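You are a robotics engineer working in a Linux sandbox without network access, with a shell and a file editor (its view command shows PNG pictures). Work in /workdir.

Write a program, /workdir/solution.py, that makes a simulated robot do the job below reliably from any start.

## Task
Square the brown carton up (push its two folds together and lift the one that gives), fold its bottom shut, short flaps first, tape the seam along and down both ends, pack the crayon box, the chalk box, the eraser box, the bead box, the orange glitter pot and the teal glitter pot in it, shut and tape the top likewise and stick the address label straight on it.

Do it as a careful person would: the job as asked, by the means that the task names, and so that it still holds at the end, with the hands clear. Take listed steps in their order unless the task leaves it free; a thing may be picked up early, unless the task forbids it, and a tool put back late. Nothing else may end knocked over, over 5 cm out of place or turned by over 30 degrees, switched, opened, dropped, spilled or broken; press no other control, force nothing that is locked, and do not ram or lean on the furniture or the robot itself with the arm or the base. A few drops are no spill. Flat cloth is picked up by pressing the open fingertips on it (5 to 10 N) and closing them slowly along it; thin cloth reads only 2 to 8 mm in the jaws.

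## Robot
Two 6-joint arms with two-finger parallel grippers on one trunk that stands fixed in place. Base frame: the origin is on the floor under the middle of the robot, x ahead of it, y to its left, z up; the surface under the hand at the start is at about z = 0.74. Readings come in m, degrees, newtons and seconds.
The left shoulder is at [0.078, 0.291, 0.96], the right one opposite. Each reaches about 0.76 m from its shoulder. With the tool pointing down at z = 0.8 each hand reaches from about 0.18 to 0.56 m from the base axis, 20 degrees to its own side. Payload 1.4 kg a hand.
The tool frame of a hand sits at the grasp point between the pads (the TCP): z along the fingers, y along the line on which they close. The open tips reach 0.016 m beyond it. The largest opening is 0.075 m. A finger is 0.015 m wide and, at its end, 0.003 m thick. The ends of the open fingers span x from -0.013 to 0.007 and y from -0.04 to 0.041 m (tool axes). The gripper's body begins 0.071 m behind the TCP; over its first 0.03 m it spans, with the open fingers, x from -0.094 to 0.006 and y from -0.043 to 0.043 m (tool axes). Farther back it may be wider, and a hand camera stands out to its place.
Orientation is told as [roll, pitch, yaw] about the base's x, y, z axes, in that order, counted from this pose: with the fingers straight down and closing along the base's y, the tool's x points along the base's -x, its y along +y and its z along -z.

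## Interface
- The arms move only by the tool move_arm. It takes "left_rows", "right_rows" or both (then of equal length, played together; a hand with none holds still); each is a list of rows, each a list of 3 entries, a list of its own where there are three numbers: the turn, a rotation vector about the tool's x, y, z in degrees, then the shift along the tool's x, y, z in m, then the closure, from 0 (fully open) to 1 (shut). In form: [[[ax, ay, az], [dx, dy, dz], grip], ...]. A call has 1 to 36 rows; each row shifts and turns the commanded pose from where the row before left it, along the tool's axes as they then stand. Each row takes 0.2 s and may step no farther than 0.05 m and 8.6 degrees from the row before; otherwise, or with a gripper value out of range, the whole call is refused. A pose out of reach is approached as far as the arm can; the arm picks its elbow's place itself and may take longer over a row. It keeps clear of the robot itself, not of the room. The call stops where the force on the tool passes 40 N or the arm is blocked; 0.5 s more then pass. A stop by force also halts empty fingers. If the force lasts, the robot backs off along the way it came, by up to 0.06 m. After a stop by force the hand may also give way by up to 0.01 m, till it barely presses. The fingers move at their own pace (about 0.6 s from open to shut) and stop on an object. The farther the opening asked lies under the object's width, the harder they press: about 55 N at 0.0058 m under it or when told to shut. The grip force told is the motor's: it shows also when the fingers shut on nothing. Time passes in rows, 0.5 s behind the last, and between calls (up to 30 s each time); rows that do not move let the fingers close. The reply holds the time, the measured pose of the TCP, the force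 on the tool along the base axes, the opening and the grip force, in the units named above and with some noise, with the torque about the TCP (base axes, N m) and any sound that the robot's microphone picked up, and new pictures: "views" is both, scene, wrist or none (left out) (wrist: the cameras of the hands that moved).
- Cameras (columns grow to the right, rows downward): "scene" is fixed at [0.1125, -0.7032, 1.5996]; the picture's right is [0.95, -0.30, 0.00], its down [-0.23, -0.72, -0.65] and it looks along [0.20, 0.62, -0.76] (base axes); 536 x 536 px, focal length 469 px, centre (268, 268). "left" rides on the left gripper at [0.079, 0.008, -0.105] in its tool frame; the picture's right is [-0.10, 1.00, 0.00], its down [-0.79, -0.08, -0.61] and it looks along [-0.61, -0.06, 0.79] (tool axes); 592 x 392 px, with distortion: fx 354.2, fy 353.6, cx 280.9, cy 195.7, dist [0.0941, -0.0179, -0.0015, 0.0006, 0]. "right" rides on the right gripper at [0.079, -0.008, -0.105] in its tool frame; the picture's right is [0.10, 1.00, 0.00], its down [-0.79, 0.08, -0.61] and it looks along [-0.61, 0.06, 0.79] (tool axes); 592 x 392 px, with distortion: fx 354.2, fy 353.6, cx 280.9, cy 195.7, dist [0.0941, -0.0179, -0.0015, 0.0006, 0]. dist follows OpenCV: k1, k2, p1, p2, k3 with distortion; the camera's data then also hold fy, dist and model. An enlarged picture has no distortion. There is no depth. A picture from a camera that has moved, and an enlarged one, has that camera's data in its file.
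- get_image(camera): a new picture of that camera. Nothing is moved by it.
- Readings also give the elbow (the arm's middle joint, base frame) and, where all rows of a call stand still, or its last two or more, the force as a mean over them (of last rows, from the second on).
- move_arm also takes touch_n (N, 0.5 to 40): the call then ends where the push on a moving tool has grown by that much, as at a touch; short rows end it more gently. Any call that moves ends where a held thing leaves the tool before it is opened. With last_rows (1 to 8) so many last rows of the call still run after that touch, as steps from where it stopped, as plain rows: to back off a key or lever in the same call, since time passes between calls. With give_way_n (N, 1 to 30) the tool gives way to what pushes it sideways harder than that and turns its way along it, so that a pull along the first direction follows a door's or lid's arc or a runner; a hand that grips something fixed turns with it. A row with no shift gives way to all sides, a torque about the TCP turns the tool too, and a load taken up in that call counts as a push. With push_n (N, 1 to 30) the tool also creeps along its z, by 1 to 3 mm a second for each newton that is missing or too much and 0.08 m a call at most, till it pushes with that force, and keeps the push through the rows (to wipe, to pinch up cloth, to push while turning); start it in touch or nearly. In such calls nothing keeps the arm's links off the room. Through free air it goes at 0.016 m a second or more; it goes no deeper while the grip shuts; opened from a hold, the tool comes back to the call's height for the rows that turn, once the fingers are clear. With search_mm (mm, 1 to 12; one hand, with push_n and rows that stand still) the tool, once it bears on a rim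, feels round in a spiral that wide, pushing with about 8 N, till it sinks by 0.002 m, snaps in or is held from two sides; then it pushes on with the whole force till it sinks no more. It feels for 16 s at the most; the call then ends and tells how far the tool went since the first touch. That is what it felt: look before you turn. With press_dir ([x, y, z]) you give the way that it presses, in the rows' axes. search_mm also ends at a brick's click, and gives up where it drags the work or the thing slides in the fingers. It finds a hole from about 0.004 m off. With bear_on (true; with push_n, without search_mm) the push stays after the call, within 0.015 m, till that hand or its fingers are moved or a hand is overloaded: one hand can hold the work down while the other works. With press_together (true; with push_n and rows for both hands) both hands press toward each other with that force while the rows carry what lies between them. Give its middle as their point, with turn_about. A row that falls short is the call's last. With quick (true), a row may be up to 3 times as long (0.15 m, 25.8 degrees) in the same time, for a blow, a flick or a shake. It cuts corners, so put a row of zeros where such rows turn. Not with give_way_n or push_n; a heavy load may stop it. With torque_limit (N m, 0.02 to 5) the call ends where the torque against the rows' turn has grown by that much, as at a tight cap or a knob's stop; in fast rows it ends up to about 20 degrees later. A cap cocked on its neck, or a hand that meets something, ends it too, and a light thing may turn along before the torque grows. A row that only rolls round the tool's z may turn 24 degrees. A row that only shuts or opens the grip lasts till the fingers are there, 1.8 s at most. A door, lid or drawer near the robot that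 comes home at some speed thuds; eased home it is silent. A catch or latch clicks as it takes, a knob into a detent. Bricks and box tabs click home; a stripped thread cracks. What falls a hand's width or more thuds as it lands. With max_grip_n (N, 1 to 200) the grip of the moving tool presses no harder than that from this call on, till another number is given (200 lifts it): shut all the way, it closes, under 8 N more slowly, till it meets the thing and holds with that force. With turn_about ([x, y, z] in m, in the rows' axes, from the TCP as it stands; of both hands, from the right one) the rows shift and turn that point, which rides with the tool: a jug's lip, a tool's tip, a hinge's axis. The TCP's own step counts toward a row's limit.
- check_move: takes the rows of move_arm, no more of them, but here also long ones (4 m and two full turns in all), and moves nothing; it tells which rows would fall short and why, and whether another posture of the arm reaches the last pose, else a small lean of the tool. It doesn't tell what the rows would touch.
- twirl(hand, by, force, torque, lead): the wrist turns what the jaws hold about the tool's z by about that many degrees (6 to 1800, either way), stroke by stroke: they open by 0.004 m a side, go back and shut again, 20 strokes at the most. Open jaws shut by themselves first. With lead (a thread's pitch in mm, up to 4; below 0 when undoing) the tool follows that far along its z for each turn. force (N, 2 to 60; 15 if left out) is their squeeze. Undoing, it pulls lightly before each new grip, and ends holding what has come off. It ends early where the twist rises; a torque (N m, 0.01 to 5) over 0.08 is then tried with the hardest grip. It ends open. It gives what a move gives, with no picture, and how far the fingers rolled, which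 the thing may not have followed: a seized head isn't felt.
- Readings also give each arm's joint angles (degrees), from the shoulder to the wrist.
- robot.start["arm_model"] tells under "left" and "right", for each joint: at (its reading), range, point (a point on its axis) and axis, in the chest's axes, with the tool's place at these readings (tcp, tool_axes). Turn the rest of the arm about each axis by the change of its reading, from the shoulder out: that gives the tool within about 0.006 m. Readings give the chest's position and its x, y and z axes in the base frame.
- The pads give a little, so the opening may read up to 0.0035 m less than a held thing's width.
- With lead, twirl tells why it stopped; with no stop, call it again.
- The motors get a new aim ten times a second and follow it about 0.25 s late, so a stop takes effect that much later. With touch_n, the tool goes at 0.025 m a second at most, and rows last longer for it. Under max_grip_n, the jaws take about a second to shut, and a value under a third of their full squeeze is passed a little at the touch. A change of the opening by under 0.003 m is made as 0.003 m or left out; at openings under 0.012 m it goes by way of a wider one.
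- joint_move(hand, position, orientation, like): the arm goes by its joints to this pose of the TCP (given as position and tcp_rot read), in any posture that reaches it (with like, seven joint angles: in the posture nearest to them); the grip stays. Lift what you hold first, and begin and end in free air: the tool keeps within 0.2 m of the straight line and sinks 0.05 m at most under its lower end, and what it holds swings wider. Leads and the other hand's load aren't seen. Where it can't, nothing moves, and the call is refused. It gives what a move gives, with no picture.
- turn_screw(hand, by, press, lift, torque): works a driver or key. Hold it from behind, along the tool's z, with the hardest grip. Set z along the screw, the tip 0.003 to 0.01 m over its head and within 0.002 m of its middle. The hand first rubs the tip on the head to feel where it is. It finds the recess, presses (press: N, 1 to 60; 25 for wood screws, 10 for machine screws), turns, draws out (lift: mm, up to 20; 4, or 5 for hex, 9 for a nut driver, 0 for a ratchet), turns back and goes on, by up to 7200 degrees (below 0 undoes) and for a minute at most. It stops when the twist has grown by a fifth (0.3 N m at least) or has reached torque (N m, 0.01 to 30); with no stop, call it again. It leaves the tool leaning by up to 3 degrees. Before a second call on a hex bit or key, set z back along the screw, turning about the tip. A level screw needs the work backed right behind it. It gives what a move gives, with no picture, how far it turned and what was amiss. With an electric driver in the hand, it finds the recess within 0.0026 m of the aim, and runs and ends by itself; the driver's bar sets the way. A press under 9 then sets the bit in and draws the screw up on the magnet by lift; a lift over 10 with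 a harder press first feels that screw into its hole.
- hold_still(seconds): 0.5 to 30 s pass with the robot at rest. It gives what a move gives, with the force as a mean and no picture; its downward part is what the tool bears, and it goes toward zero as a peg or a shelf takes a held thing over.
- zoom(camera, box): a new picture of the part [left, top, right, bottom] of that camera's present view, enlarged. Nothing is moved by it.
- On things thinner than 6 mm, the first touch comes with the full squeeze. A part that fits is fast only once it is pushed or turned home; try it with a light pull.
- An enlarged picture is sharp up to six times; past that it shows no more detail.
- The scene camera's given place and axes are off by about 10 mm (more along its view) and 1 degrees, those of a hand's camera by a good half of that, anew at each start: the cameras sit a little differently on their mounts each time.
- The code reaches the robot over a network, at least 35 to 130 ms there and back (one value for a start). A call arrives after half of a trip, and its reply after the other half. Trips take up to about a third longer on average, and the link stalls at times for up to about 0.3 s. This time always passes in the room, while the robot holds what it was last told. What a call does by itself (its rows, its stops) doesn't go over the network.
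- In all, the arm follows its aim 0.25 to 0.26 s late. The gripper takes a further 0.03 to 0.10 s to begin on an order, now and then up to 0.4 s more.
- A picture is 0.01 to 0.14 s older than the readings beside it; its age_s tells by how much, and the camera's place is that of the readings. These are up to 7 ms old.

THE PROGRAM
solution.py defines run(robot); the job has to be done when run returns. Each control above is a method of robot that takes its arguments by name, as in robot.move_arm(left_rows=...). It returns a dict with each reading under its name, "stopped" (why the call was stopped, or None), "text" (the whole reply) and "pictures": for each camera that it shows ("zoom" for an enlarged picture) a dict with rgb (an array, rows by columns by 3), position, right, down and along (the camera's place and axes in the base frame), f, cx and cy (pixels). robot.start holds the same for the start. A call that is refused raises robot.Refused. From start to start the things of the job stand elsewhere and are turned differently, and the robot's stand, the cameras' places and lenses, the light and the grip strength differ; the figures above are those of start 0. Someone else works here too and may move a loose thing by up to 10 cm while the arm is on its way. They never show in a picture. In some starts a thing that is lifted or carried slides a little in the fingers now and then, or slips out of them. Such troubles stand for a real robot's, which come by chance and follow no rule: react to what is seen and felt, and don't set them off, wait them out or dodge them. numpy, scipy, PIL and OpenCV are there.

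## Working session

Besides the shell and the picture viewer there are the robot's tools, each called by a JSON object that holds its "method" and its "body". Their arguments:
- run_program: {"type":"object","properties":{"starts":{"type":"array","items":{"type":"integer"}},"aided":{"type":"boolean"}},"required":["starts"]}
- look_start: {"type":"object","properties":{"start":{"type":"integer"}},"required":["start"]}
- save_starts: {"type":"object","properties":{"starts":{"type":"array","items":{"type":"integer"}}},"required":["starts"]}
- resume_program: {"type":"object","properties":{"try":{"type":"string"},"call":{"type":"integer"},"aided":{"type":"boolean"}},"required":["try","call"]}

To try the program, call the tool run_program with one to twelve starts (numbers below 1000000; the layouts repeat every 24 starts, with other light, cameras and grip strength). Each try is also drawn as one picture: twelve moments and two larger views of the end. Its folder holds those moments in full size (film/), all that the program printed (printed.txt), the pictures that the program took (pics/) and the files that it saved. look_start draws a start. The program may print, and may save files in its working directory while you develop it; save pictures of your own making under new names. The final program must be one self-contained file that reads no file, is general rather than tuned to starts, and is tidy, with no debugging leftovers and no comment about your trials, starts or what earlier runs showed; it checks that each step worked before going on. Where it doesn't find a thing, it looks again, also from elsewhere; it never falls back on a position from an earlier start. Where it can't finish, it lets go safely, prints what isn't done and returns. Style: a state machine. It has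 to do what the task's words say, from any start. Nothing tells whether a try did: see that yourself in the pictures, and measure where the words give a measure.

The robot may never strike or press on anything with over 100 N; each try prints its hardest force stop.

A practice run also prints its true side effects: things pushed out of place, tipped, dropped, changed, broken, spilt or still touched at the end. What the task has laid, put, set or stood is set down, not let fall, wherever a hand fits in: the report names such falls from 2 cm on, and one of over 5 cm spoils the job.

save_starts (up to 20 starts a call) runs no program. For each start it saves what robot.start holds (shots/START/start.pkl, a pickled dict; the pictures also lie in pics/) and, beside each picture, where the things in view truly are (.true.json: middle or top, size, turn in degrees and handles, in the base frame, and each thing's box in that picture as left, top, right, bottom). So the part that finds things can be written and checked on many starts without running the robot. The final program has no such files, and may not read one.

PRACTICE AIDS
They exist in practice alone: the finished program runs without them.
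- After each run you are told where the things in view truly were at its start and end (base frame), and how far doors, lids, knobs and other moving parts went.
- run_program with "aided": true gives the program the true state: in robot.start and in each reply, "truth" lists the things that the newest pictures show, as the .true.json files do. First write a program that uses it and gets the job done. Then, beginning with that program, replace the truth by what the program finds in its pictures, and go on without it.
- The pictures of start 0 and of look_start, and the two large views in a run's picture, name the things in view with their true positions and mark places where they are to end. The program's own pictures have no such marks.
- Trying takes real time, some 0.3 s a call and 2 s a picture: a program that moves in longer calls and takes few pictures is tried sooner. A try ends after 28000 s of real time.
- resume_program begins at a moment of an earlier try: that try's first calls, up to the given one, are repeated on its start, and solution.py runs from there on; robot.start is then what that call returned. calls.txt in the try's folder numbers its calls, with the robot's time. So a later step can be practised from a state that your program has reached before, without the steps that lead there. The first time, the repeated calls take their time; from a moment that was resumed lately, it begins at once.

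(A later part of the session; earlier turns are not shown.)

```bash
cd /workdir; cat src/h_job.py
```

```text
# ---------------------------------------------------------------- laying out the work

def work_spot(card, on_table):
    """The carton as it is to stand: in easy reach, well on the table and clear of the card."""
    def cost(carton):
        return abs(carton.pose.p[0] - .47) + 10 * (max(.11 - on_table(carton.pose.p), 0) + max(.04 - gap(carton.hull, [card]), 0))

    return min((standing(x, -.05 - .5 * max(x - .47, 0), -37) for x in np.arange(.43, .531, .005)), key=cost)


def work_zones(carton, beside=.14):
    """What must be free round the carton, for the hands and for the gun."""
    ground = level(*carton.pose.p[:2], TABLE, carton.pose.yaw)
    return [block(ground, (-.2, -.14, 0), (.15, beside, .06)), block(ground, (-.2, -.04, 0), (.22, .04, .06))]


def squaring_room(body, flat, work):
    squaring = Squaring(body, flat)
    return min(squaring.room, StandingUp(body, "left", LEFT, squaring.lying(60), work._replace(corner=60)).room)


def squaring_spot(body, flat, work):
    """The place nearest to the flat carton where it can be squared and stood up."""
    places = [level(x, y, TABLE, yaw) for x in (.43, .45, .47, .49) for y in (0, .04, .08, .12) for yaw in (-100, -90, -80)]
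    places = [place for place in places if gap(moved(FLAT, place), [body.things["card"]]) > .015]
    places.sort(key=lambda place: norm(place.p - flat.p) + .002 * abs(wrap(place.yaw - flat.yaw)))
    rooms = []
    for place in [flat] + places:
        rooms.append(squaring_room(body, place, work))
        if rooms[-1] > (8 if place is flat else 11):
            break
    log("  squaring rooms", ints(rooms))
    return ([flat] + places)[int(np.argmax(rooms))]


# ---------------------------------------------------------------- the job

ANY_CARD = block(BASE, (.6, -.45, .7), (1.2, .4, 1.04))
SQUARE, LABEL_ON, GUN_BACK = "square the carton up", "stick the label on", "put the tape gun back"
SHUT_END = {end: f"fold the {end} shut and tape it" for end in ("bottom", "top")}
PACK = {name: f"pack the {name}" for name in GOODS}


class Job:
    """The state machine. Each state does one step, checks it and names the next state.

    After trouble the hands let go and draw back, and the state begins again with a new look."""

    TRIES = {"make_room": 16, "place_flat": 14, "square": 8, "stand_up": 10, "true_up": 6, "crease": 8, "centre": 12, "turn": 10, "pack": 12,
             "label": 8}
    AFTER_TROUBLE = {"square": "stand_up", "true_up": "stand_up", "fold": "review", "tape": "review", "check_tape": "review",
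                     "lean": "review", "pack": "centre"}

    def __init__(self, robot):
        self.body = Body(robot)
        self.eyes = Eyes(self.body)
        self.state, self.visits = "find_carton", Counter()
        self.todo = [SQUARE, SHUT_END["bottom"], *PACK.values(), SHUT_END["top"], LABEL_ON]
        self.flat = self.flat_goal = self.outcomes = self.carton = self.work = None
        self.gun_home = self.gun_rest = self.gun_grip = self.in_hand = self.labelling = None

    def step(self):
        self.visits[self.state] += 1
        if self.visits[self.state] > self.TRIES.get(self.state, 5):
            print(f"{self.state}: giving up")
            self.state = "return_gun" if GUN_BACK in self.todo and self.state != "return_gun" else None
            return
        try:
            self.state = getattr(self, self.state)()
        except Exception as trouble:
            print(f"{self.state}: {trouble}"); log("TROUBLE", self.state, trouble, where(trouble))
            self.state = self.AFTER_TROUBLE.get(self.state, self.state)
            self.recover()

    def recover(self):
        for _ in range(3):
            try:
                return self.let_go()
            except Exception as trouble:
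                print(f"letting go: {trouble}"); log("TROUBLE", "let_go", trouble, where(trouble))

    def let_go(self):
        """Put down what is held, stop pressing, and draw the hands back."""
        body = self.body
        if "gun" not in body.things and self.gun_rest is not None and holds_gun(body):
            self.lay_gun(self.gun_rest)
        if body.left.held is not None and body.left.width > .02:
            self.put_aside()
        for hand, arm in body.arms.items():
            arm.carry()
            body.move(**{hand: [FREE] + [closure(arm.width + .02)] * 3 * arm.pinching}, max_grip_n=200)
        for hand in HANDS:
            body.leave(hand)
        body.park(*HANDS)

    def done(self, step):
        if step in self.todo:
            self.todo.remove(step)
            self.visits.clear()

    @property
    def end(self):
        """The end of the carton that is being shut."""
        return "bottom" if SHUT_END["bottom"] in self.todo else "top"

    def see_carton(self, *guesses, **doubt):
        guesses, doubt["board"] = guesses or [self.carton], LABELLED_BOARD if self.labelling else BOARD
        carton = self.eyes.carton(guesses, **doubt) or self.eyes.carton(guesses, **{**doubt, "spread": .05, "turn": 20})
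        if carton is None:
            raise Trouble("the carton is not as expected")
        self.carton = carton
        return carton

    # -------------------------------------------------------------- getting ready

    def find_carton(self):
        body = self.body
        body.move(left=0.0, right=0.0)
        body.things["card"] = ANY_CARD
        self.flat = self.eyes.flat()
        self.eyes.seek("card")
        return "calibrate"

    def calibrate(self):
        body, sightings = self.body, {}
        for hand, arm in body.arms.items():
            sightings[hand] = []
            for pose in calibration_poses(body, hand, self.flat, 11):
                body.travel(hand, pose)
                body.wait(.5)
                camera = body.picture(hand)
                edges = aligned_on_flat(camera, self.flat)
                if edges is not None:
                    sightings[hand].append(Sighting(arm.q - WIND_UP * arm.strain, camera, edges))
            body.park(hand)
        before, self.flat = self.flat, self.eyes.flat(self.flat)
        camera = body.look(self.flat.p, .28)
        edges = aligned_on_flat(camera, self.flat)
        if not near(before, self.flat, .005, 1.5) or edges is None or min(map(len, sightings.values())) < 6:
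            return "calibrate"
        self.flat, misfits = calibrate(body, self.flat, sightings, [Sighting(None, camera, edges)]); log("calibrated", {h: len(s) for h, s in sightings.items()}, np.round(misfits, 1), self.flat.p, self.flat.yaw)
        return "survey"

    def survey(self):
        body, eyes = self.body, self.eyes
        body.table = TABLE_MIDDLE
        missing = eyes.seek("card", "gun", "feeder", *GOODS)
        if missing:
            raise Trouble("not to be seen: " + ", ".join(missing))
        self.work = work_spot(body.things["card"], eyes.on_table)
        self.flat = eyes.flat(self.flat)
        self.flat_goal = squaring_spot(body, self.flat, self.work); log("  work", self.work.pose.p, "flat", self.flat.p, round(self.flat.yaw), "->", self.flat_goal.p, round(self.flat_goal.yaw))
        return "shift_gun"

    def zones(self, beside=.14):
        """What must be kept free for the steps to come."""
        zones = work_zones(self.work, beside)
        if SQUARE in self.todo:
            zones += [moved(FLAT, frame) for frame in sliding_way(self.flat, self.flat_goal, FLAT, self.body.things["card"])]
            zones.append(block(self.flat_goal, (-.265, -.09, 0), (.225, .11, .06)))
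        return zones

    def fetch_gun(self, grip=None):
        """Take the gun up in this grip, or in the plain one that reaches it."""
        body, eyes = self.body, self.eyes
        for _ in range(4):
            gun = eyes.places["gun"] if "gun" in body.things else eyes.find("gun")
            chosen = grip or plain_grip(body, gun)
            over_gun(body, gun, chosen)
            if eyes.confirm("gun", "right") and take_gun(body, eyes.places["gun"], chosen):
                return chosen
            body.right.carry()
        raise Trouble("the tape gun could not be taken")

    def lay_gun(self, place):
        lay_gun(self.body, place)
        self.eyes.note("gun", place)
        if not self.eyes.confirm("gun", "right"):
            raise Trouble("the tape gun does not lie where it was put")

    def shift_gun(self):
        """Lay the gun out of the way, and turned so that it can be taken for taping."""
        body, eyes = self.body, self.eyes
        self.gun_grip = self.fetch_gun()
        self.gun_rest = eyes.places["gun"]
        if self.gun_home is None:
            self.gun_home = eyes.places["gun"]
            self.todo.append(GUN_BACK)
        self.gun_rest = gun_rest(body, self.gun_grip, self.zones() + body.surroundings, eyes.on_table)
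        self.lay_gun(self.gun_rest)
        body.park("right")
        return "make_room"

    def take(self, name, to_pack):
        """Look at one of the goods closely and take it up; tell whether the jaws hold it."""
        body, eyes = self.body, self.eyes
        body.travel("left", body.lookout("left", eyes.places[name].p, .2), 0)
        if not eyes.confirm(name, "left"):
            return False
        place = eyes.places[name]
        grip, room = best_grip(body, name, place, to_pack)
        if room < 4:
            if not to_pack:
                eyes.note(name, draw_in(body, name, place))
            return False
        over_good(body, name, place, grip)
        if eyes.gone(name, "left"):
            return False
        self.in_hand = name
        if not pick(body, name, place, grip):
            raise Trouble(f"the {name} is not held")
        return True

    def put_aside(self):
        body, good = self.body, GOODS[self.in_hand]
        spots = grid((.27, .18), (.6, .56), .02, TABLE).reshape(-1, 3)
        gaps = np.min([distance_to(zone, spots) for zone in self.zones(.17)] + [self.eyes.on_table(spots)], 0)
        place = set_aside(body, self.in_hand, spots[gaps > good.size[0] / 2 + .025, :2])
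        self.eyes.note(self.in_hand, place)

    def make_room(self):
        """Move the goods that lie in the way of the work."""
        for name in GOODS:
            if name not in self.body.things:
                self.eyes.find(name)
            if gap(self.body.things[name], self.zones(.17)) < .008:
                if self.take(name, False):
                    self.put_aside()
                return "make_room"
        self.body.park("left")
        return "place_flat"

    # -------------------------------------------------------------- opening the carton

    def place_flat(self):
        body = self.body
        self.flat = self.eyes.flat(self.flat)
        if near(self.flat, self.flat_goal, .01, 4) or squaring_room(body, self.flat, self.work) > 8:
            return "square"
        way = sliding_way(self.flat, self.flat_goal, FLAT, body.things["card"])
        self.flat = slide(body, way, FLAT, FLAT_PRESSES)
        body.things["carton"] = moved(FLAT, self.flat)
        body.park(*HANDS)
        return "place_flat"

    def square(self):
        body = self.body
        squaring = Squaring(body, self.flat)
        width, force = ((.012, 18), (.015, 21), (.009, 21))[(self.visits["square"] - 1) % 3]
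        self.outcomes = [squaring.lying(60), squaring.lying(35, -.16), squaring.lying(4, -.18)]
        squaring.reach(width)
        if not near(self.eyes.flat(self.flat), self.flat, .006, 2) or not squaring.pop(force):
            return "place_flat"
        body.things["carton"] = self.outcomes[0]
        squaring.open(); dbg("opened")
        return "stand_up"

    def stand_up(self):
        body = self.body
        body.park("right")
        tube = self.see_carton(*self.outcomes, spread=.025, shear=14)
        if not 15 < tube.corner < 165:
            return "place_flat"
        if tube.pose.R[2, 2] < .5:
            self.carton = self.work._replace(corner=tube.corner)
            self.outcomes = [self.carton, tube, *toppled(self.carton)]
            max((StandingUp(body, hand, LEFT, tube, self.carton) for hand in HANDS), key=lambda plan: min(plan.room, 3)).stand()
        return "true_up"

    def true_up(self):
        """Bring the tube to its spot and square it, with the far flap leaned in as a brace."""
        carton = self.see_carton(spread=.02, turn=10, shear=12)
        lean_far_flap(self.body, carton, truing_shapes(carton, self.work)); dbg("trued")
        self.carton = self.work.folded([FAR], 25)
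        self.body.park("left")
        return "crease"

    def crease(self):
        body, carton = self.body, self.see_carton(shear=10, bend=(6, 15, 6, 6))
        if carton.upper[FAR] < 10 or abs(carton.corner - 90) > 16 or not near(carton.pose, self.work.pose, .03, 10):
            return "true_up"
        if carton.upper[FAR] > 42 and abs(carton.corner - 90) < 9:
            self.done(SQUARE)
            return "centre"
        crease_far_flap(body, carton); dbg("creased")
        self.carton = body.things["carton"] = carton.folded([FAR], 60)._replace(corner=90.0)
        body.park("right")
        return "crease"

    # -------------------------------------------------------------- shutting and taping an end

    def fold(self):
        folding = Folding(self.body, self.eyes, self.carton._replace(corner=90.0))
        if self.carton.upper[LEFT] < 30:
            folding.short_flaps()
        folding.left_flap()
        self.carton = folding.right_flap()
        return "tape"

    def see_flaps(self):
        """See from all sides how the upper flaps stand; tell whether they are shut."""
        self.carton = self.carton._replace(upper=(70.0, 70.0, 25.0, 45.0))
        carton = self.see_carton(views=3, spread=.025, turn=10, shear=4, bend=(25,) * 4)
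        if min(carton.upper[RIGHT:]) > 78:
            self.carton = carton._replace(upper=SHUT)
        return self.carton.upper == SHUT

    def review(self):
        return "check_tape" if self.see_flaps() else "centre"

    def tape(self):
        body = self.body
        if not body.left.force.any():
            self.carton = hold_shut(body, self.eyes, self.carton)
        self.fetch_gun(REVERSED)
        carton = self.see_carton(spread=.008, turn=3, bend=(0, 0, 15, 15))
        if min(carton.upper) < 78:
            raise Trouble("the flaps are not shut")
        carton = self.carton = carton._replace(upper=SHUT)
        taping = Taping(body, carton)
        taping.begin(); dbg("begun")
        taping.hold_down(carton); dbg("held")
        taping.finish(); dbg("cut")
        self.lay_gun(self.gun_rest)
        body.move(left=[FREE, body.left.aimed.shifted(.04 * Z)])
        body.park(*HANDS)
        return "check_tape"

    def check_tape(self):
        if self.eyes.tape_missing(self.see_carton(bend=(0,) * 4)):
            self.see_flaps()
            return "centre"
        end = self.end
        self.done(SHUT_END[end])
        return "turn" if end == "bottom" else "label"

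    def turn(self):
        """Tip the carton from its open flaps onto its end, and from there stand it on its bottom."""
        body = self.body
        carton = self.carton = self.eyes.posture(self.carton)
        if carton.pose.R[2, 2] < .5:
            self.carton = standing(*self.work.pose.p[:2], self.work.pose.yaw, lower=SHUT)
            StandingUp(body, "right", FAR, carton, self.carton).stand()
        elif carton.lower == SHUT:
            if not near(carton.pose, self.work.pose, .01, 3.5):
                self.slide_carton(self.work.pose)
            return "centre"
        elif near(carton.pose, self.work.pose, .03, 12):
            self.carton = postures(carton)[1]
            tip_over(body, carton)
        else:
            self.slide_carton(self.work.pose)
        body.park(*HANDS)
        return "turn"

    def slide_carton(self, goal):
        """Slide the carton toward a place, or turn it on the spot if it is mainly turned from it."""
        body, carton = self.body, self.carton
        turn = wrap(goal.yaw - carton.pose.yaw)
        turning = norm((goal.p - carton.pose.p)[:2]) < min(.018, .003 * abs(turn))
        goal = level(*(carton.pose if turning else goal).p[:2], carton.pose.p[2], goal.yaw)
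        shape = moved(carton.hull, carton.pose.inverse())
        way = sliding_way(carton.pose, goal, shape, body.things["card"])
        pose = slide(body, way, shape, couples(np.sign(turn)) if turning else CARTON_CLAMPS)
        self.carton = body.things["carton"] = carton._replace(pose=pose)
        self.see_carton(bend=(6 * (carton.upper != SHUT),) * 4)

    def centre(self):
        if not near(self.carton.pose, self.work.pose, .018, 5.5):
            self.slide_carton(self.work.pose)
            return "centre"
        if self.end == "top" and set(PACK.values()) & set(self.todo):
            return "pack"
        if self.carton.upper == SHUT:
            return "tape"
        return "lean" if self.carton.upper[FAR] < 10 else "fold"

    def pack(self):
        body, eyes = self.body, self.eyes
        body.park("right")
        name = next(name for name, step in PACK.items() if step in self.todo)
        if name not in body.things and eyes.seek(name):
            if not eyes.in_carton(name, self.carton):
                raise Trouble(f"the {name} is not to be seen")
            self.done(PACK[name])
            return "centre"
        to_pack = best_grip(body, name, eyes.places[name], True)[1] > 6
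        if not self.take(name, to_pack):
            return "pack"
        if not to_pack:
            self.put_aside()
            return "pack"
        put_in(body, self.carton, name)
        if eyes.in_carton(name, self.carton) or eyes.seek(name):
            self.done(PACK[name])
        self.see_carton(spread=.006, turn=3); inside_view(self)
        return "centre"

    def lean(self):
        self.body.park("left")
        lean_far_flap(self.body, self.carton)
        self.carton = self.carton.folded([FAR], 25)
        self.body.park("right")
        self.see_carton(bend=(6, 15, 6, 6))
        return "centre"

    # -------------------------------------------------------------- the label, and clearing up

    def label(self):
        body, eyes = self.body, self.eyes
        if self.labelling and self.labelling.taken:
            return "stick_label"
        self.see_carton(bend=(0,) * 4)
        body.travel("right", body.lookout("right", eyes.places["feeder"].shifted(.075 * Z).p, .25))
        if not eyes.confirm("feeder", "right"):
            return "label"
        elsewhere = labelling_spots(body.things["card"], eyes.on_table) if self.visits["label"] < 4 else []
        labelling = Labelling(body, eyes.places["feeder"].shifted(.075 * Z), self.carton, elsewhere)
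        if labelling.carton is not self.carton:
            self.slide_carton(labelling.carton.pose)
            body.park("left")
            return "label"
        self.labelling = labelling
        labelling.take(); label_view(self, self.labelling, "taken")
        return "stick_label"

    def stick_label(self):
        labelling = self.labelling
        if not labelling.taken:
            return "smooth_label"
        labelling.bring(); label_view(self, labelling, "laid")
        for _ in range(3):
            laid = self.eyes.label(labelling.place, LAYING[2])
            if laid is None:
                self.labelling = None
                return "label"
            if laid.contrast < 1.3 or near(laid.found, labelling.place, .02, 4) or not labelling.correct(laid.found):
                break
        labelling.stick()
        return "smooth_label"

    def see_label(self):
        """The label on the lid, and whether it lies straight and in its place."""
        before = self.labelling.carton.pose
        place = self.see_carton(bend=(0,) * 4).pose @ before.inverse() @ self.labelling.place
        label = self.eyes.label(place)
        if label is None:
            raise Trouble("the label is not on the lid")
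        return label.found, near(label.found, place, .03, 10)

    def smooth_label(self):
        label, _ = self.see_label()
        smooth(self.body, self.carton, label)
        self.body.park(*HANDS)
        _, straight = self.see_label(); label_view(self, self.labelling, "smoothed")
        if straight:
            self.done(LABEL_ON)
        return "return_gun"

    def return_gun(self):
        body, carton = self.body, self.see_carton(bend=(0,) * 4)

        def in_the_way(shift):
            hull = Block(carton.hull.pose.shifted(shift), carton.hull.half)
            room = min(1000 * gun_room(self.gun_home, [hull]), grip_rooms(body, [self.gun_home], [self.gun_grip], [hull])[0] + 4)
            return room < (22 if shift.any() else 10) - 15 * (grip_rooms(body, [self.gun_home], [self.gun_grip])[0] < 18)

        shift = next(y * Y for y in np.arange(0, .3, .01) if y > .28 or not in_the_way(y * Y))
        if shift.any():
            self.slide_carton(carton.pose.shifted(shift))
            return "return_gun"
        self.fetch_gun(self.gun_grip)
        self.lay_gun(self.gun_home)
        body.park(*HANDS)
        self.done(GUN_BACK)
        return None


def run(robot):
    job = Job(robot)
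    while job.state:
        job.step()
    print("Not done: " + "; ".join(job.todo) if job.todo else "The carton is packed, taped and labelled.")
```

```bash
cd /workdir; cat src/g7_see.py
```

```text
# ---------------------------------------------------------------- finding things
#
# A thing is found by painting its outline over a picture and moving it until it covers its own colours.

def tint(own, otherwise=0.3, background=is_table):
    """Evidence for a thing in each pixel: 1 for its own colour, -1 for the background's."""
    return lambda rgb: np.where(own(rgb), 1, np.where(background(rgb), -1, otherwise)).astype(np.float32)


def hued(hues, saturations, values=(45, 999)):
    return lambda rgb: coloured(rgb, hues, saturations, values)


def is_bright_green(rgb):
    return coloured(rgb, (105, 160), (.28, 1)) & (rgb[..., 1] - (rgb[..., 0] + rgb[..., 2]) / 2 > 41)


def is_orange(rgb):
    return coloured(rgb, (14, 35), (.57, 1), (150, 999)) | coloured(rgb, (14, 27), (.46, 1), (170, 999))


def is_yellow(rgb):
    return coloured(rgb, (41, 70), (.38, 1), (45, 999)) | coloured(rgb, (45, 62), (.3, 1), (160, 999))


def is_white(rgb):
    return coloured(rgb, (0, 360), (0, .2), (135, 999)) & ~is_table(rgb)


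def drum(x, y, radius, low, high):
    return np.array([vec(x + radius * cos(a), y + radius * sin(a), z) for a in range(0, 360, 20) for z in (low, high)])


def brick(low, high, frame=BASE):
    return corners_of(block(frame, low, high))


# A look has layers, each a tint and the convex parts that have it, and the ways that the thing may be turned.
Look = namedtuple("Look", "layers yaws")
COLOURS = {"crayon box": is_yellow, "chalk box": is_bright_green,
           "eraser box": hued((250, 285), (.2, 1)), "bead box": hued((318, 352), (.14, .6)),
           "orange glitter pot": is_orange, "teal glitter pot": hued((174, 196), (.38, 1))}
CARD_FACE = Pose(np.zeros(3), rot(Y, 25))
LOOKS = {name: Look([(tint(COLOURS[name]), [drum(0, 0, good.size[0] / 2, 0, good.size[2]) if is_round(good) else rim(good)])],
                    [0] if is_round(good) else range(0, 180, 10)) for name, good in GOODS.items()}
RED, HANDLE = tint(hued((348, 372), (.42, 1)), -.6), brick((-.153, -.028, .013), (-.028, -.006, .045))
LOOKS["gun"] = Look([(RED, [drum(.032, .009, .034, .052, .056), HANDLE])], range(0, 360, 8))
FALLEN_GUN = Look([(RED, [ON_EDGE @ HANDLE]), (tint(hued((22, 48), (.5, 1)), -.6), [ON_EDGE @ drum(.032, .009, .053, .005, .053)])],
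                  range(0, 360, 8))
LOOKS["feeder"] = Look([(tint(hued((190, 260), (.08, .6), (10, 130)), 0), [brick((-.031, -.058, 0), (.083, .058, .072))]),
                        (tint(is_white, -.6), [brick((*-LABEL / 2, .075), (*LABEL / 2, .075))])], range(0, 360, 10))
LOOKS["card"] = Look([(tint(is_white, .5), [brick((0, -.21, 0), (.003, .21, .297), CARD_FACE)])], range(-40, 41, 10))
BROWN = hued((14, 50), (.24, .9), (25, 999))
BOARD, LABELLED_BOARD = tint(BROWN, -.1, lambda rgb: is_table(rgb) | is_white(rgb)), tint(BROWN, 0)

Fit = namedtuple("Fit", "found own contrast seen")
UNSEEN = Fit(None, 0.0, 0.0, 0.0)


def merit(fit):
    return fit.own * fit.contrast


class View:
    """A picture redrawn round a point, as evidence for the layers of a look."""

    SIZE = 200

    def __init__(self, camera, middle, radius, tints):
        away = middle - camera.pose.p
        self.pose = Pose(camera.pose.p, axes(away, x=camera.pose.R[:, 0]))
        self.f = self.SIZE / 2 * np.sqrt(max(dot(away, away) / radius ** 2 - 1, .7))
        across = (np.arange(self.SIZE) - (self.SIZE - 1) / 2) / self.f
        spots = self.pose @ np.stack(np.broadcast_arrays(across, across[:, None], 1.0), -1)
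        self.rgb, self.seen = camera.colours(spots)
        self.evidence = [test(self.rgb) * self.seen for test in tints]

    def project(self, points):
        local = self.pose.local(points)
        return local[..., :2] * (self.f / np.maximum(local[..., 2:], .02)) + (self.SIZE - 1) / 2

    def masks(self, layers):
        picture = np.zeros((self.SIZE, self.SIZE), np.uint8)
        for number, parts in enumerate(layers, 1):
            for part in parts:
                cv2.fillConvexPoly(picture, cv2.convexHull((16 * self.project(part) + .5).astype(np.int32)), number, shift=4)
        return [(picture == number + 1).view(np.uint8) for number in range(len(layers))]

    def score(self, layers):
        return sum(cv2.mean(evidence, mask)[0] * cv2.countNonZero(mask)
                   for evidence, mask in zip(self.evidence, self.masks(layers)))

    def evidence_round(self, layers):
        """For the last layer: the evidence within its outline and round it, and how much of it is seen."""
        mask = self.masks(layers)[-1]
        ring = cv2.dilate(mask, np.ones((17, 17), np.uint8)) > cv2.dilate(mask, np.ones((5, 5), np.uint8))
        within = self.evidence[-1][(mask > 0) & self.seen]
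        return within, self.evidence[-1][ring & self.seen], len(within) / max(mask.sum(), 1)


def judged(views, found, layers):
    within, ring, seen = zip(*(view.evidence_round(layers) for view in views))
    within, ring = np.concatenate(within), np.concatenate(ring)
    if min(len(within), len(ring)) < 20:
        return UNSEEN
    return Fit(found, (within == 1).mean(), within.mean() - ring.mean(), sum(seen))


def search(score, spread, rounds=20):
    """The numbers with the highest score, sought at random in a cloud that narrows round the best ones."""
    random, size = np.random.default_rng(0), 12 + 4 * len(spread)
    weights = np.log(size // 4 + .5) - np.log(np.arange(1, size // 4 + 1))
    weights /= weights.sum()
    best, cloud = np.zeros(len(spread)), np.diag(np.square(spread) + 1e-14)
    for _ in range(rounds):
        steps = random.normal(size=(size, len(spread))) @ np.linalg.cholesky(cloud).T
        good = steps[np.argsort([-score(best + step) for step in steps])[:len(weights)]]
        best, cloud = best + weights @ good, .5 * cloud + .5 * good.T @ (good * weights[:, None])
    return best


def layers_at(look, place):
    return [[place @ part for part in parts] for _, parts in look.layers]


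def views_of(cameras, points, margin, tints):
    middle = (points.min(0) + points.max(0)) / 2
    return [View(camera, middle, np.linalg.norm(points - middle, axis=1).max() + margin, tints) for camera in cameras]


def locate(cameras, look, place, spread=.01, turns=(0,)):
    """Where a thing lies that is near a place, turned from it by about one of these angles."""
    anchor = place @ look.layers[0][1][0].mean(0)
    starts = [place.turned(rot(Z, turn), anchor) for turn in turns]
    points = np.vstack([part for start in starts for parts in layers_at(look, start) for part in parts])
    views = views_of(cameras, points, .01 + 2 * spread, [test for test, _ in look.layers])

    def score(place):
        return sum(view.score(layers_at(look, place)) for view in views)

    def varied(x):
        return start.turned(rot(Z, x[2]), anchor).shifted(vec(x[0], x[1], 0))

    start = max(starts, key=score)
    found = varied(search(lambda x: score(varied(x)), (spread, spread, 8.0 * (len(look.yaws) > 1))))
    return judged(views, found, layers_at(look, found))


def spot(camera, look):
    """The likeliest place of a thing anywhere in a picture."""
    test, (part, *_) = look.layers[0]
    anchor, step = part.mean(0), .002
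    size = np.sqrt(part[:, :2].var(0).mean())
    points = grid((.1, -.75), (1.05, .75), step, TABLE + (part[:, 2].max() + anchor[2]) / 2)
    colours, seen = camera.colours(points)
    own = cv2.resize(((test(colours) == 1) & seen).astype(np.float32), None, fx=.5, fy=.5, interpolation=cv2.INTER_AREA)
    points = points[:2 * own.shape[0]:2, :2 * own.shape[1]:2]
    density = cv2.GaussianBlur(own, (0, 0), .35 * size / step) - cv2.GaussianBlur(own, (0, 0), size / step)
    fits = []
    for _ in range(3):
        at = points[np.unravel_index(density.argmax(), density.shape)]
        density[np.linalg.norm(points - at, axis=-1) < 2 * size] = 0
        fit = locate([camera], look, level(*(at - anchor)[:2], TABLE, 0), size / 3, look.yaws)
        fits.append(fit if fit is UNSEEN else locate([camera], look, fit.found, size / 6, (0, 90)[:1 + (len(look.yaws) == 18)]))
    return max(fits, key=lambda fit: merit(fit) * min(fit.seen / .4, 1))


def table_top(camera):
    """The corners of what a picture shows of the table. Each edge is where most rows of its green end."""
    points = grid((.1, -.9), (1.3, .9), .005, TABLE)
    colours, seen = camera.colours(points)
    green = is_table(colours) & seen
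    shade = np.log((colours + 5) / np.median(colours[green & (inside(TABLE_MIDDLE, points) > 0)], 0))
    pieces, _ = ndimage.label(ndimage.binary_opening(green & (np.ptp(shade, axis=-1) < .16), iterations=3))
    sizes = np.bincount(pieces.ravel())
    green = (pieces > 0) & (sizes[pieces] > sizes[1:].max() / 5)
    x, y = (np.where(green, points[..., k], np.nan) for k in range(2))
    x, y = x[:, green.any(0)], y[green.any(1)]
    (near, far), (right, left) = ((np.percentile(np.nanmin(side, k), 25), np.percentile(np.nanmax(side, k), 75))
                                  for k, side in enumerate((x, y)))
    return vec((near, right), (far, right), (far, left), (near, left))


def grounded(carton):
    return carton._replace(pose=carton.pose.shifted((TABLE - panel_corners(carton)[..., 2].min()) * Z))


def panel_corners(carton):
    return np.array([corners_of(panel) for panel in carton.panels])


def open_edges(carton, eye):
    """Points on the edges of the upper flaps and on the corners of the walls, their directions,
    which of them lie on a cut edge that shows the board's flutes, and which are in sight."""
    panels = carton.panels
    frames, halves = stack([panel.pose for panel in panels]), np.array([panel.half for panel in panels])
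    along = np.linspace(-.85, .85, 6)
    spots = vec(*[(0, t, 1) for t in np.linspace(-.9, .9, 20)], *[(0, s, t) for s in (1, -1) for t in along])
    points = frames.p[:8, None] + np.einsum("nij,nkj->nki", frames.R[:8], spots * halves[:8, None])
    directions = np.where(spots[:, 2:] == 1, frames.R[:8, None, :, 1], frames.R[:8, None, :, 2])
    points, directions = points.reshape(-1, 3), directions.reshape(-1, 3)
    start, end = (np.einsum("nji,nkj->nki", frames.R, p - frames.p[:, None]) for p in (points, eye[None]))
    part = start[..., :1] / (start[..., :1] - end[..., :1] + 1e-9)
    crossed = (np.abs(start + part * (end - start))[..., 1:] < halves[:, None, 1:]).all(-1)
    cut = np.outer(np.arange(8) > 3, spots[:, 2] == 1).ravel()
    return points, directions, cut, ~(crossed & (np.abs(start[..., 0]) > .005) & (part[..., 0] > 0)).any(0)


def locate_carton(cameras, carton, spread=.012, turn=6.0, shear=0.0, bend=(6.0,) * 4, board=BOARD):
    """The carton as it stands or lies, from a guess and how far its place, corner and upper flaps may be off."""
    views = views_of(cameras, panel_corners(carton).reshape(-1, 3), .015 + 2 * spread, [board])
    slopes = [np.dstack(np.gradient(cv2.GaussianBlur(np.log(view.rgb.sum(-1) + 30), (0, 0), .9))[::-1]) * view.seen[..., None]
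              for view in views]
    spreads = vec(spread, spread, turn, shear, *bend)

    def varied(x):
        pose = carton.pose.turned(rot(Z, x[2]), carton.pose.p).shifted(vec(x[0], x[1], 0))
        corner = np.clip(carton.corner + np.clip(x[3], -55, 55), 2, 178)
        return grounded(Carton(pose, corner, tuple(np.clip(carton.upper + x[4:], -40, 100).round(2)), carton.lower))

    def score(x, sharp=0.0):
        guess = varied(x)
        total = sum(view.score([panel_corners(guess)]) for view in views) - 12 * np.sum(np.log1p((x / (spreads + 1e-6)) ** 2 / 2))
        for view, slope in zip(views, slopes) if sharp else ():
            points, directions, cut, shown = open_edges(guess, view.pose.p)
            pixels = view.project(points)
            along = unit(view.project(points + .01 * directions) - pixels)
            there = cv2.remap(slope, pixels[None].astype(np.float32), None, cv2.INTER_LINEAR)[0]
            step, flutes = np.abs(dot(there, along[:, ::-1] * vec(-1, 1))), np.abs(dot(there, along)) * cut
            total += sharp * (np.minimum(step / .06, 1) + 1.5 * np.minimum(flutes / .04, 1)) @ shown
        return total

    x = search(score, spreads, 16)
    for _ in range(3):
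        before = x
        for side in np.argsort(bend)[::-1][:np.count_nonzero(bend)]:
            changes = [change for change in np.arange(-25, 101, 2.5) - carton.upper[side] if abs(change) <= 4 * bend[side]]
            x = max((x + (change - x[4 + side]) * np.eye(8)[4 + side] for change in changes), key=lambda x: score(x, 6))
        settled = np.abs(x - before).max() < 12
        fine = np.minimum(spreads, vec(.002, .002, 1, 1.5, 3, 3, 3, 3) * (1 if settled else 4))
        x = x + search(lambda step: score(x + step, 6), fine, 12)
        if settled:
            break
    rivals = [varied(x)] + [varied(x)._replace(upper=SHUT)] * (min(bend) > 20)
    return max((judged(views, rival, [panel_corners(rival)]) for rival in rivals), key=merit)


def across_the_seam(camera, carton, points):
    """Colours at points of the carton's seam (middle row) and on bare board to both sides, and which are seen."""
    return camera.colours(carton.pose @ (points + vec(-.052, 0, .052)[:, None, None] * Y))


def tape_on_lid(camera, carton):
    """The part of the seam that shows tape, which from above is less blue than the board."""
    points = vec(*[(x, y, HINGE_HEIGHT[LEFT] + SKIN) for x in np.linspace(-.095, .095, 20) for y in (-.006, .006)])
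    colours, seen = across_the_seam(camera, carton, points)
    blue = colours[..., 2] / (colours[..., 0] + 1)
    beside = np.where(seen, blue, 9)[::2].min(0)
    seen = seen[1] & (beside < 9)
    return (blue[1] < beside - .05)[seen].mean() if seen.mean() > .3 else np.nan


def tape_on_end(camera, carton, end):
    """The same for an end wall, where the tape has another hue than the board, or gleams."""
    points = vec(*[(end * END, y, HINGE_HEIGHT[LEFT] - z) for y in np.linspace(-.012, .012, 5) for z in (.023, .027, .031)])
    colours, seen = across_the_seam(camera, carton, points)
    shades, seen = np.log(colours + 5), seen.all(0)
    red, green, blue = (shades[1] - shades[::2].mean(0)).T
    unlike = np.abs(green - red) / .05 + np.abs(blue - red) / .2 + red.clip(0) / .15
    return (unlike > 1.5)[seen].mean() if seen.mean() > .3 else np.nan


def is_sure(fit, seen=.5):
    return fit.own > .2 and fit.contrast > .8 and fit.seen > seen


def outline_of(name, place):
    """The block that the arms keep away from."""
    if name in GOODS:
        return solid(GOODS[name], place)
    return {"gun": block(place, (-.155, -.065, 0), (.155, .065, .06)), "feeder": block(place, (-.057, -.066, 0), (.091, .066, .08)),
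            "card": block(place @ CARD_FACE, (0, -.21, 0), (.15, .21, .3))}[name]


class Eyes:
    """Knows where the things lie, and looks for them again when asked."""

    LOOKOUTS = (("left", .45, .35), ("right", .45, -.35), ("left", .6, .15), ("right", .6, -.1), ("left", .35, .1))

    def __init__(self, body):
        self.body, self.places = body, {}

    def on_table(self, points):
        """How far points lie within the table's edges."""
        return inside(self.body.table, points)

    def note(self, name, place):
        self.places[name], self.body.things[name] = place, outline_of(name, place)
        return place

    def unmistakable(self, name, camera):
        """The picture for finding one of the goods, with the carton and the gun's roll of tape marked as unseen."""
        carton, gun = self.body.things.get("carton"), self.places.get("gun")
        if name not in GOODS:
            return camera
        camera = camera.placed(camera.pose)
        camera.clear = camera.clear.copy()
        for points in ([panel_corners(carton).reshape(-1, 3)] if isinstance(carton, Carton) else []) + (
                [gun @ drum(.032, .009, .066, 0, .06)] if gun else []):
            if camera.pose.local(points)[:, 2].min() > .03:
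                cv2.fillConvexPoly(camera.clear, cv2.convexHull(camera.project(points).astype(np.int32)), 0)
        return camera

    def overviews(self):
        """Pictures of the table: from the scene camera, and then from hands that are free to look round."""
        body = self.body
        body.park(*body.idle)
        camera = body.overview()
        if body.table is TABLE_MIDDLE:
            body.table = table_top(camera)
        yield camera.confine(body.table)
        for hand, x, y in self.LOOKOUTS:
            if hand in body.idle:
                camera = body.view(hand, vec(x, y, TABLE), .4)
                body.park(hand)
                yield camera.confine(body.table)

    def seek(self, *names):
        """Look for things all over the table; give the names of those that were not found."""
        missing = list(names)
        for camera in self.overviews():
            for name in list(missing):
                fit = spot(self.unmistakable(name, camera), LOOKS[name]); seen(name, fit, [camera])
                if is_sure(fit, .25 if name == "card" else .4):
                    self.note(name, fit.found)
                    missing.remove(name)
            if not missing:
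                break
        return missing

    def find(self, name):
        if self.seek(name):
            raise Trouble(f"the {name} is not to be seen")
        return self.places[name]

    def confirm(self, name, hand):
        """Whether a hand's camera, or else the scene camera, shows the thing about where it was; notes just where."""
        was, cameras = self.places[name], [self.body.picture(hand)]
        if name in GOODS:
            cameras.append(self.unmistakable(name, self.body.look(was.p, .12)))
        fit = locate(cameras, LOOKS[name], was, .006); seen(name, fit, cameras)
        if is_sure(fit, .2):
            return near(self.note(name, fit.found), was, .012, 8)
        self.find(name)
        return False

    def gone(self, name, hand):
        """Whether bare table shows where one of the goods has just been seen."""
        layers = layers_at(LOOKS[name], self.places[name])
        cameras = [self.body.picture(hand), self.unmistakable(name, self.body.look(self.places[name].p, .12))]
        views = views_of(cameras, layers[0][0], .01, [LOOKS[name].layers[0][0]])
        within = np.concatenate([view.evidence_round(layers)[0] for view in views]); log("   gone?", len(within), np.round((within == -1).sum() / max(len(within), 1), 2))
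        return (within == -1).sum() > .35 * len(within) + 50

    def flat(self, guess=None):
        """The frame of the flat carton: near a guess, or anywhere on the table."""
        body = self.body
        flat = guess and flat_from_edges([body.look(guess.p, .28)], guess)
        for camera in () if flat else self.overviews():
            flat = spot_flat(camera)
            close = flat and (body.look(flat.p, .28) if near(camera.pose, body.scene.pose, .1, 10) else camera)
            flat = flat and facing_of_flat(close, flat)
            flat = flat and (flat_from_edges([close], flat) or flat)
            if flat:
                break
        if not flat:
            raise Trouble("the flat carton is not to be seen")
        body.things["carton"] = moved(FLAT, flat); seen("flat", flat, [])
        return flat

    def glance(self, guess, hand, **doubt):
        """The carton as the scene camera and a hand's camera show it just now; the guess if they do not."""
        cameras = [self.body.picture(hand), self.body.look(guess.pose.p + .03 * Z, .26)]
        fit = locate_carton(cameras, guess, spread=.011, turn=4, **doubt); seen("carton", fit, cameras, guess, doubt)
        self.body.things["carton"] = fit.found if fit.own > .6 and fit.contrast > 1.2 else guess
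        return self.body.things["carton"]

    def carton(self, guesses, views=1, **doubt):
        """The carton as it is now, from the best of these guesses and at least so many views; None if it is like none."""
        body, guess = self.body, guesses[0]
        points = panel_corners(guess).reshape(-1, 3)
        body.things["carton"] = guess
        body.unblock(points)
        cameras = [body.look(points.mean(0), .26)]
        for hand in [None] + body.idle[::-1]:
            if hand:
                cameras.append(body.view(hand, guess.pose.p, .38, guess.pose.R @ vec(-SIDE[hand], 0, 1)))
                body.park(hand)
            if len(cameras) < min(views, 1 + len(body.idle)):
                continue
            fit = max((locate_carton(cameras, other, **doubt) for other in guesses), key=merit); seen("carton", fit, cameras, guess, doubt)
            if fit.own > .62 and fit.contrast > 1.35 and fit.seen > .55:
                body.things["carton"] = fit.found
                return fit.found
        return None

    def tape_missing(self, carton):
        """Whether the seam or an end wall is seen to lack tape."""
        body = self.body
        lid, ends = tape_on_lid(body.look(carton.pose.p + .04 * Z, .15), carton), []
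        for hand, end in zip(HANDS, (-1, 1)):
            camera = body.view(hand, carton.pose @ vec(end * END, 0, .025), .24, carton.pose.R @ vec(end, 0, .5)); keep(camera, "tape_" + hand); dump(camera, "tape_" + hand, carton=carton)
            lid = np.fmax(lid, tape_on_lid(camera, carton)) if hand == "left" else lid
            ends.append(tape_on_end(camera, carton, end))
            body.park(hand)
        log("  tape seen", np.round([lid, *ends], 2))
        return (vec(lid, *ends) < (.92, .4, .4)).any()

    def in_carton(self, name, carton):
        """Whether the left hand's camera, from right over the carton, shows one of the goods in it."""
        good = GOODS[name]
        top = FLOOR + good.goes_to[2] + good.size[2]
        camera = self.body.view("left", carton.pose @ vec(good.goes_to[0] / 2, 0, top), .3, keen=1800); keep(camera, "in_" + name); dump(camera, "in_" + name, carton=carton)
        colours, seen = camera.colours(carton.pose @ grid((-.1, -.07), (.1, .07), .003, top))
        own = COLOURS[name](colours) | (name == "chalk box") & is_table(colours); log("   in carton", ndimage.binary_opening(own & seen, np.ones((2, 2))).sum(), seen.mean().round(2), ints(1000 * carton.pose.local(camera.pose.p)))
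        return ndimage.binary_opening(own & seen, np.ones((2, 2))).sum() > 14

    def label(self, place, slope=0.0):
        """The fit of the label near its place on the lid, sloping down to it by this much; None if it is not there."""
        sheet = brick((-LABEL[0], -LABEL[1] / 2, 0), (0, LABEL[1] / 2, 0), Pose(LABEL[0] / 2 * X, rot(Y, slope)))
        cameras = [self.body.look(place.p, .15)]
        for last in (False, True):
            if last:
                cameras.append(self.body.view("left", place.p, .3))
            fit = locate(cameras, Look([(tint(is_white, -.6), [sheet])], (0, 180)), place, .012); seen("label", fit, cameras, place)
            if fit.own > .5 and fit.seen > (.3 if last else .55):
                return fit
        return None

    def posture(self, guess):
        """The carton as it stands while it is being turned over. Its outline is the same either way up."""
        body = self.body
        body.park(*HANDS)
        cameras = [body.look(guess.pose.p, .32)]
        for hand in HANDS:
            cameras.append(body.view(hand, guess.pose.p, .42, vec(-.5, SIDE[hand], .8)))
            body.park(hand)
        for spread, turn in ((.02, 8), (.06, 25)):
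            fits = [locate_carton(cameras, carton, spread, turn, bend=(0,) * 4) for carton in postures(guess)[:2]]; [seen("carton", fit, cameras, guess, {}) for fit in fits]
            fit = max(fits, key=merit)
            if fit.own > .85 and fit.contrast > 1.4 and abs(merit(fits[0]) - merit(fits[1])) > .15:
                upright = fit is fits[0] and guess.upper != SHUT and not tape_on_lid(cameras[0], fit.found) > .85; log("  tape on lid", tape_on_lid(cameras[0], fit.found))
                body.things["carton"] = postures(fit.found)[2] if upright else fit.found
                return body.things["carton"]
        raise Trouble("the carton is not as expected")
```

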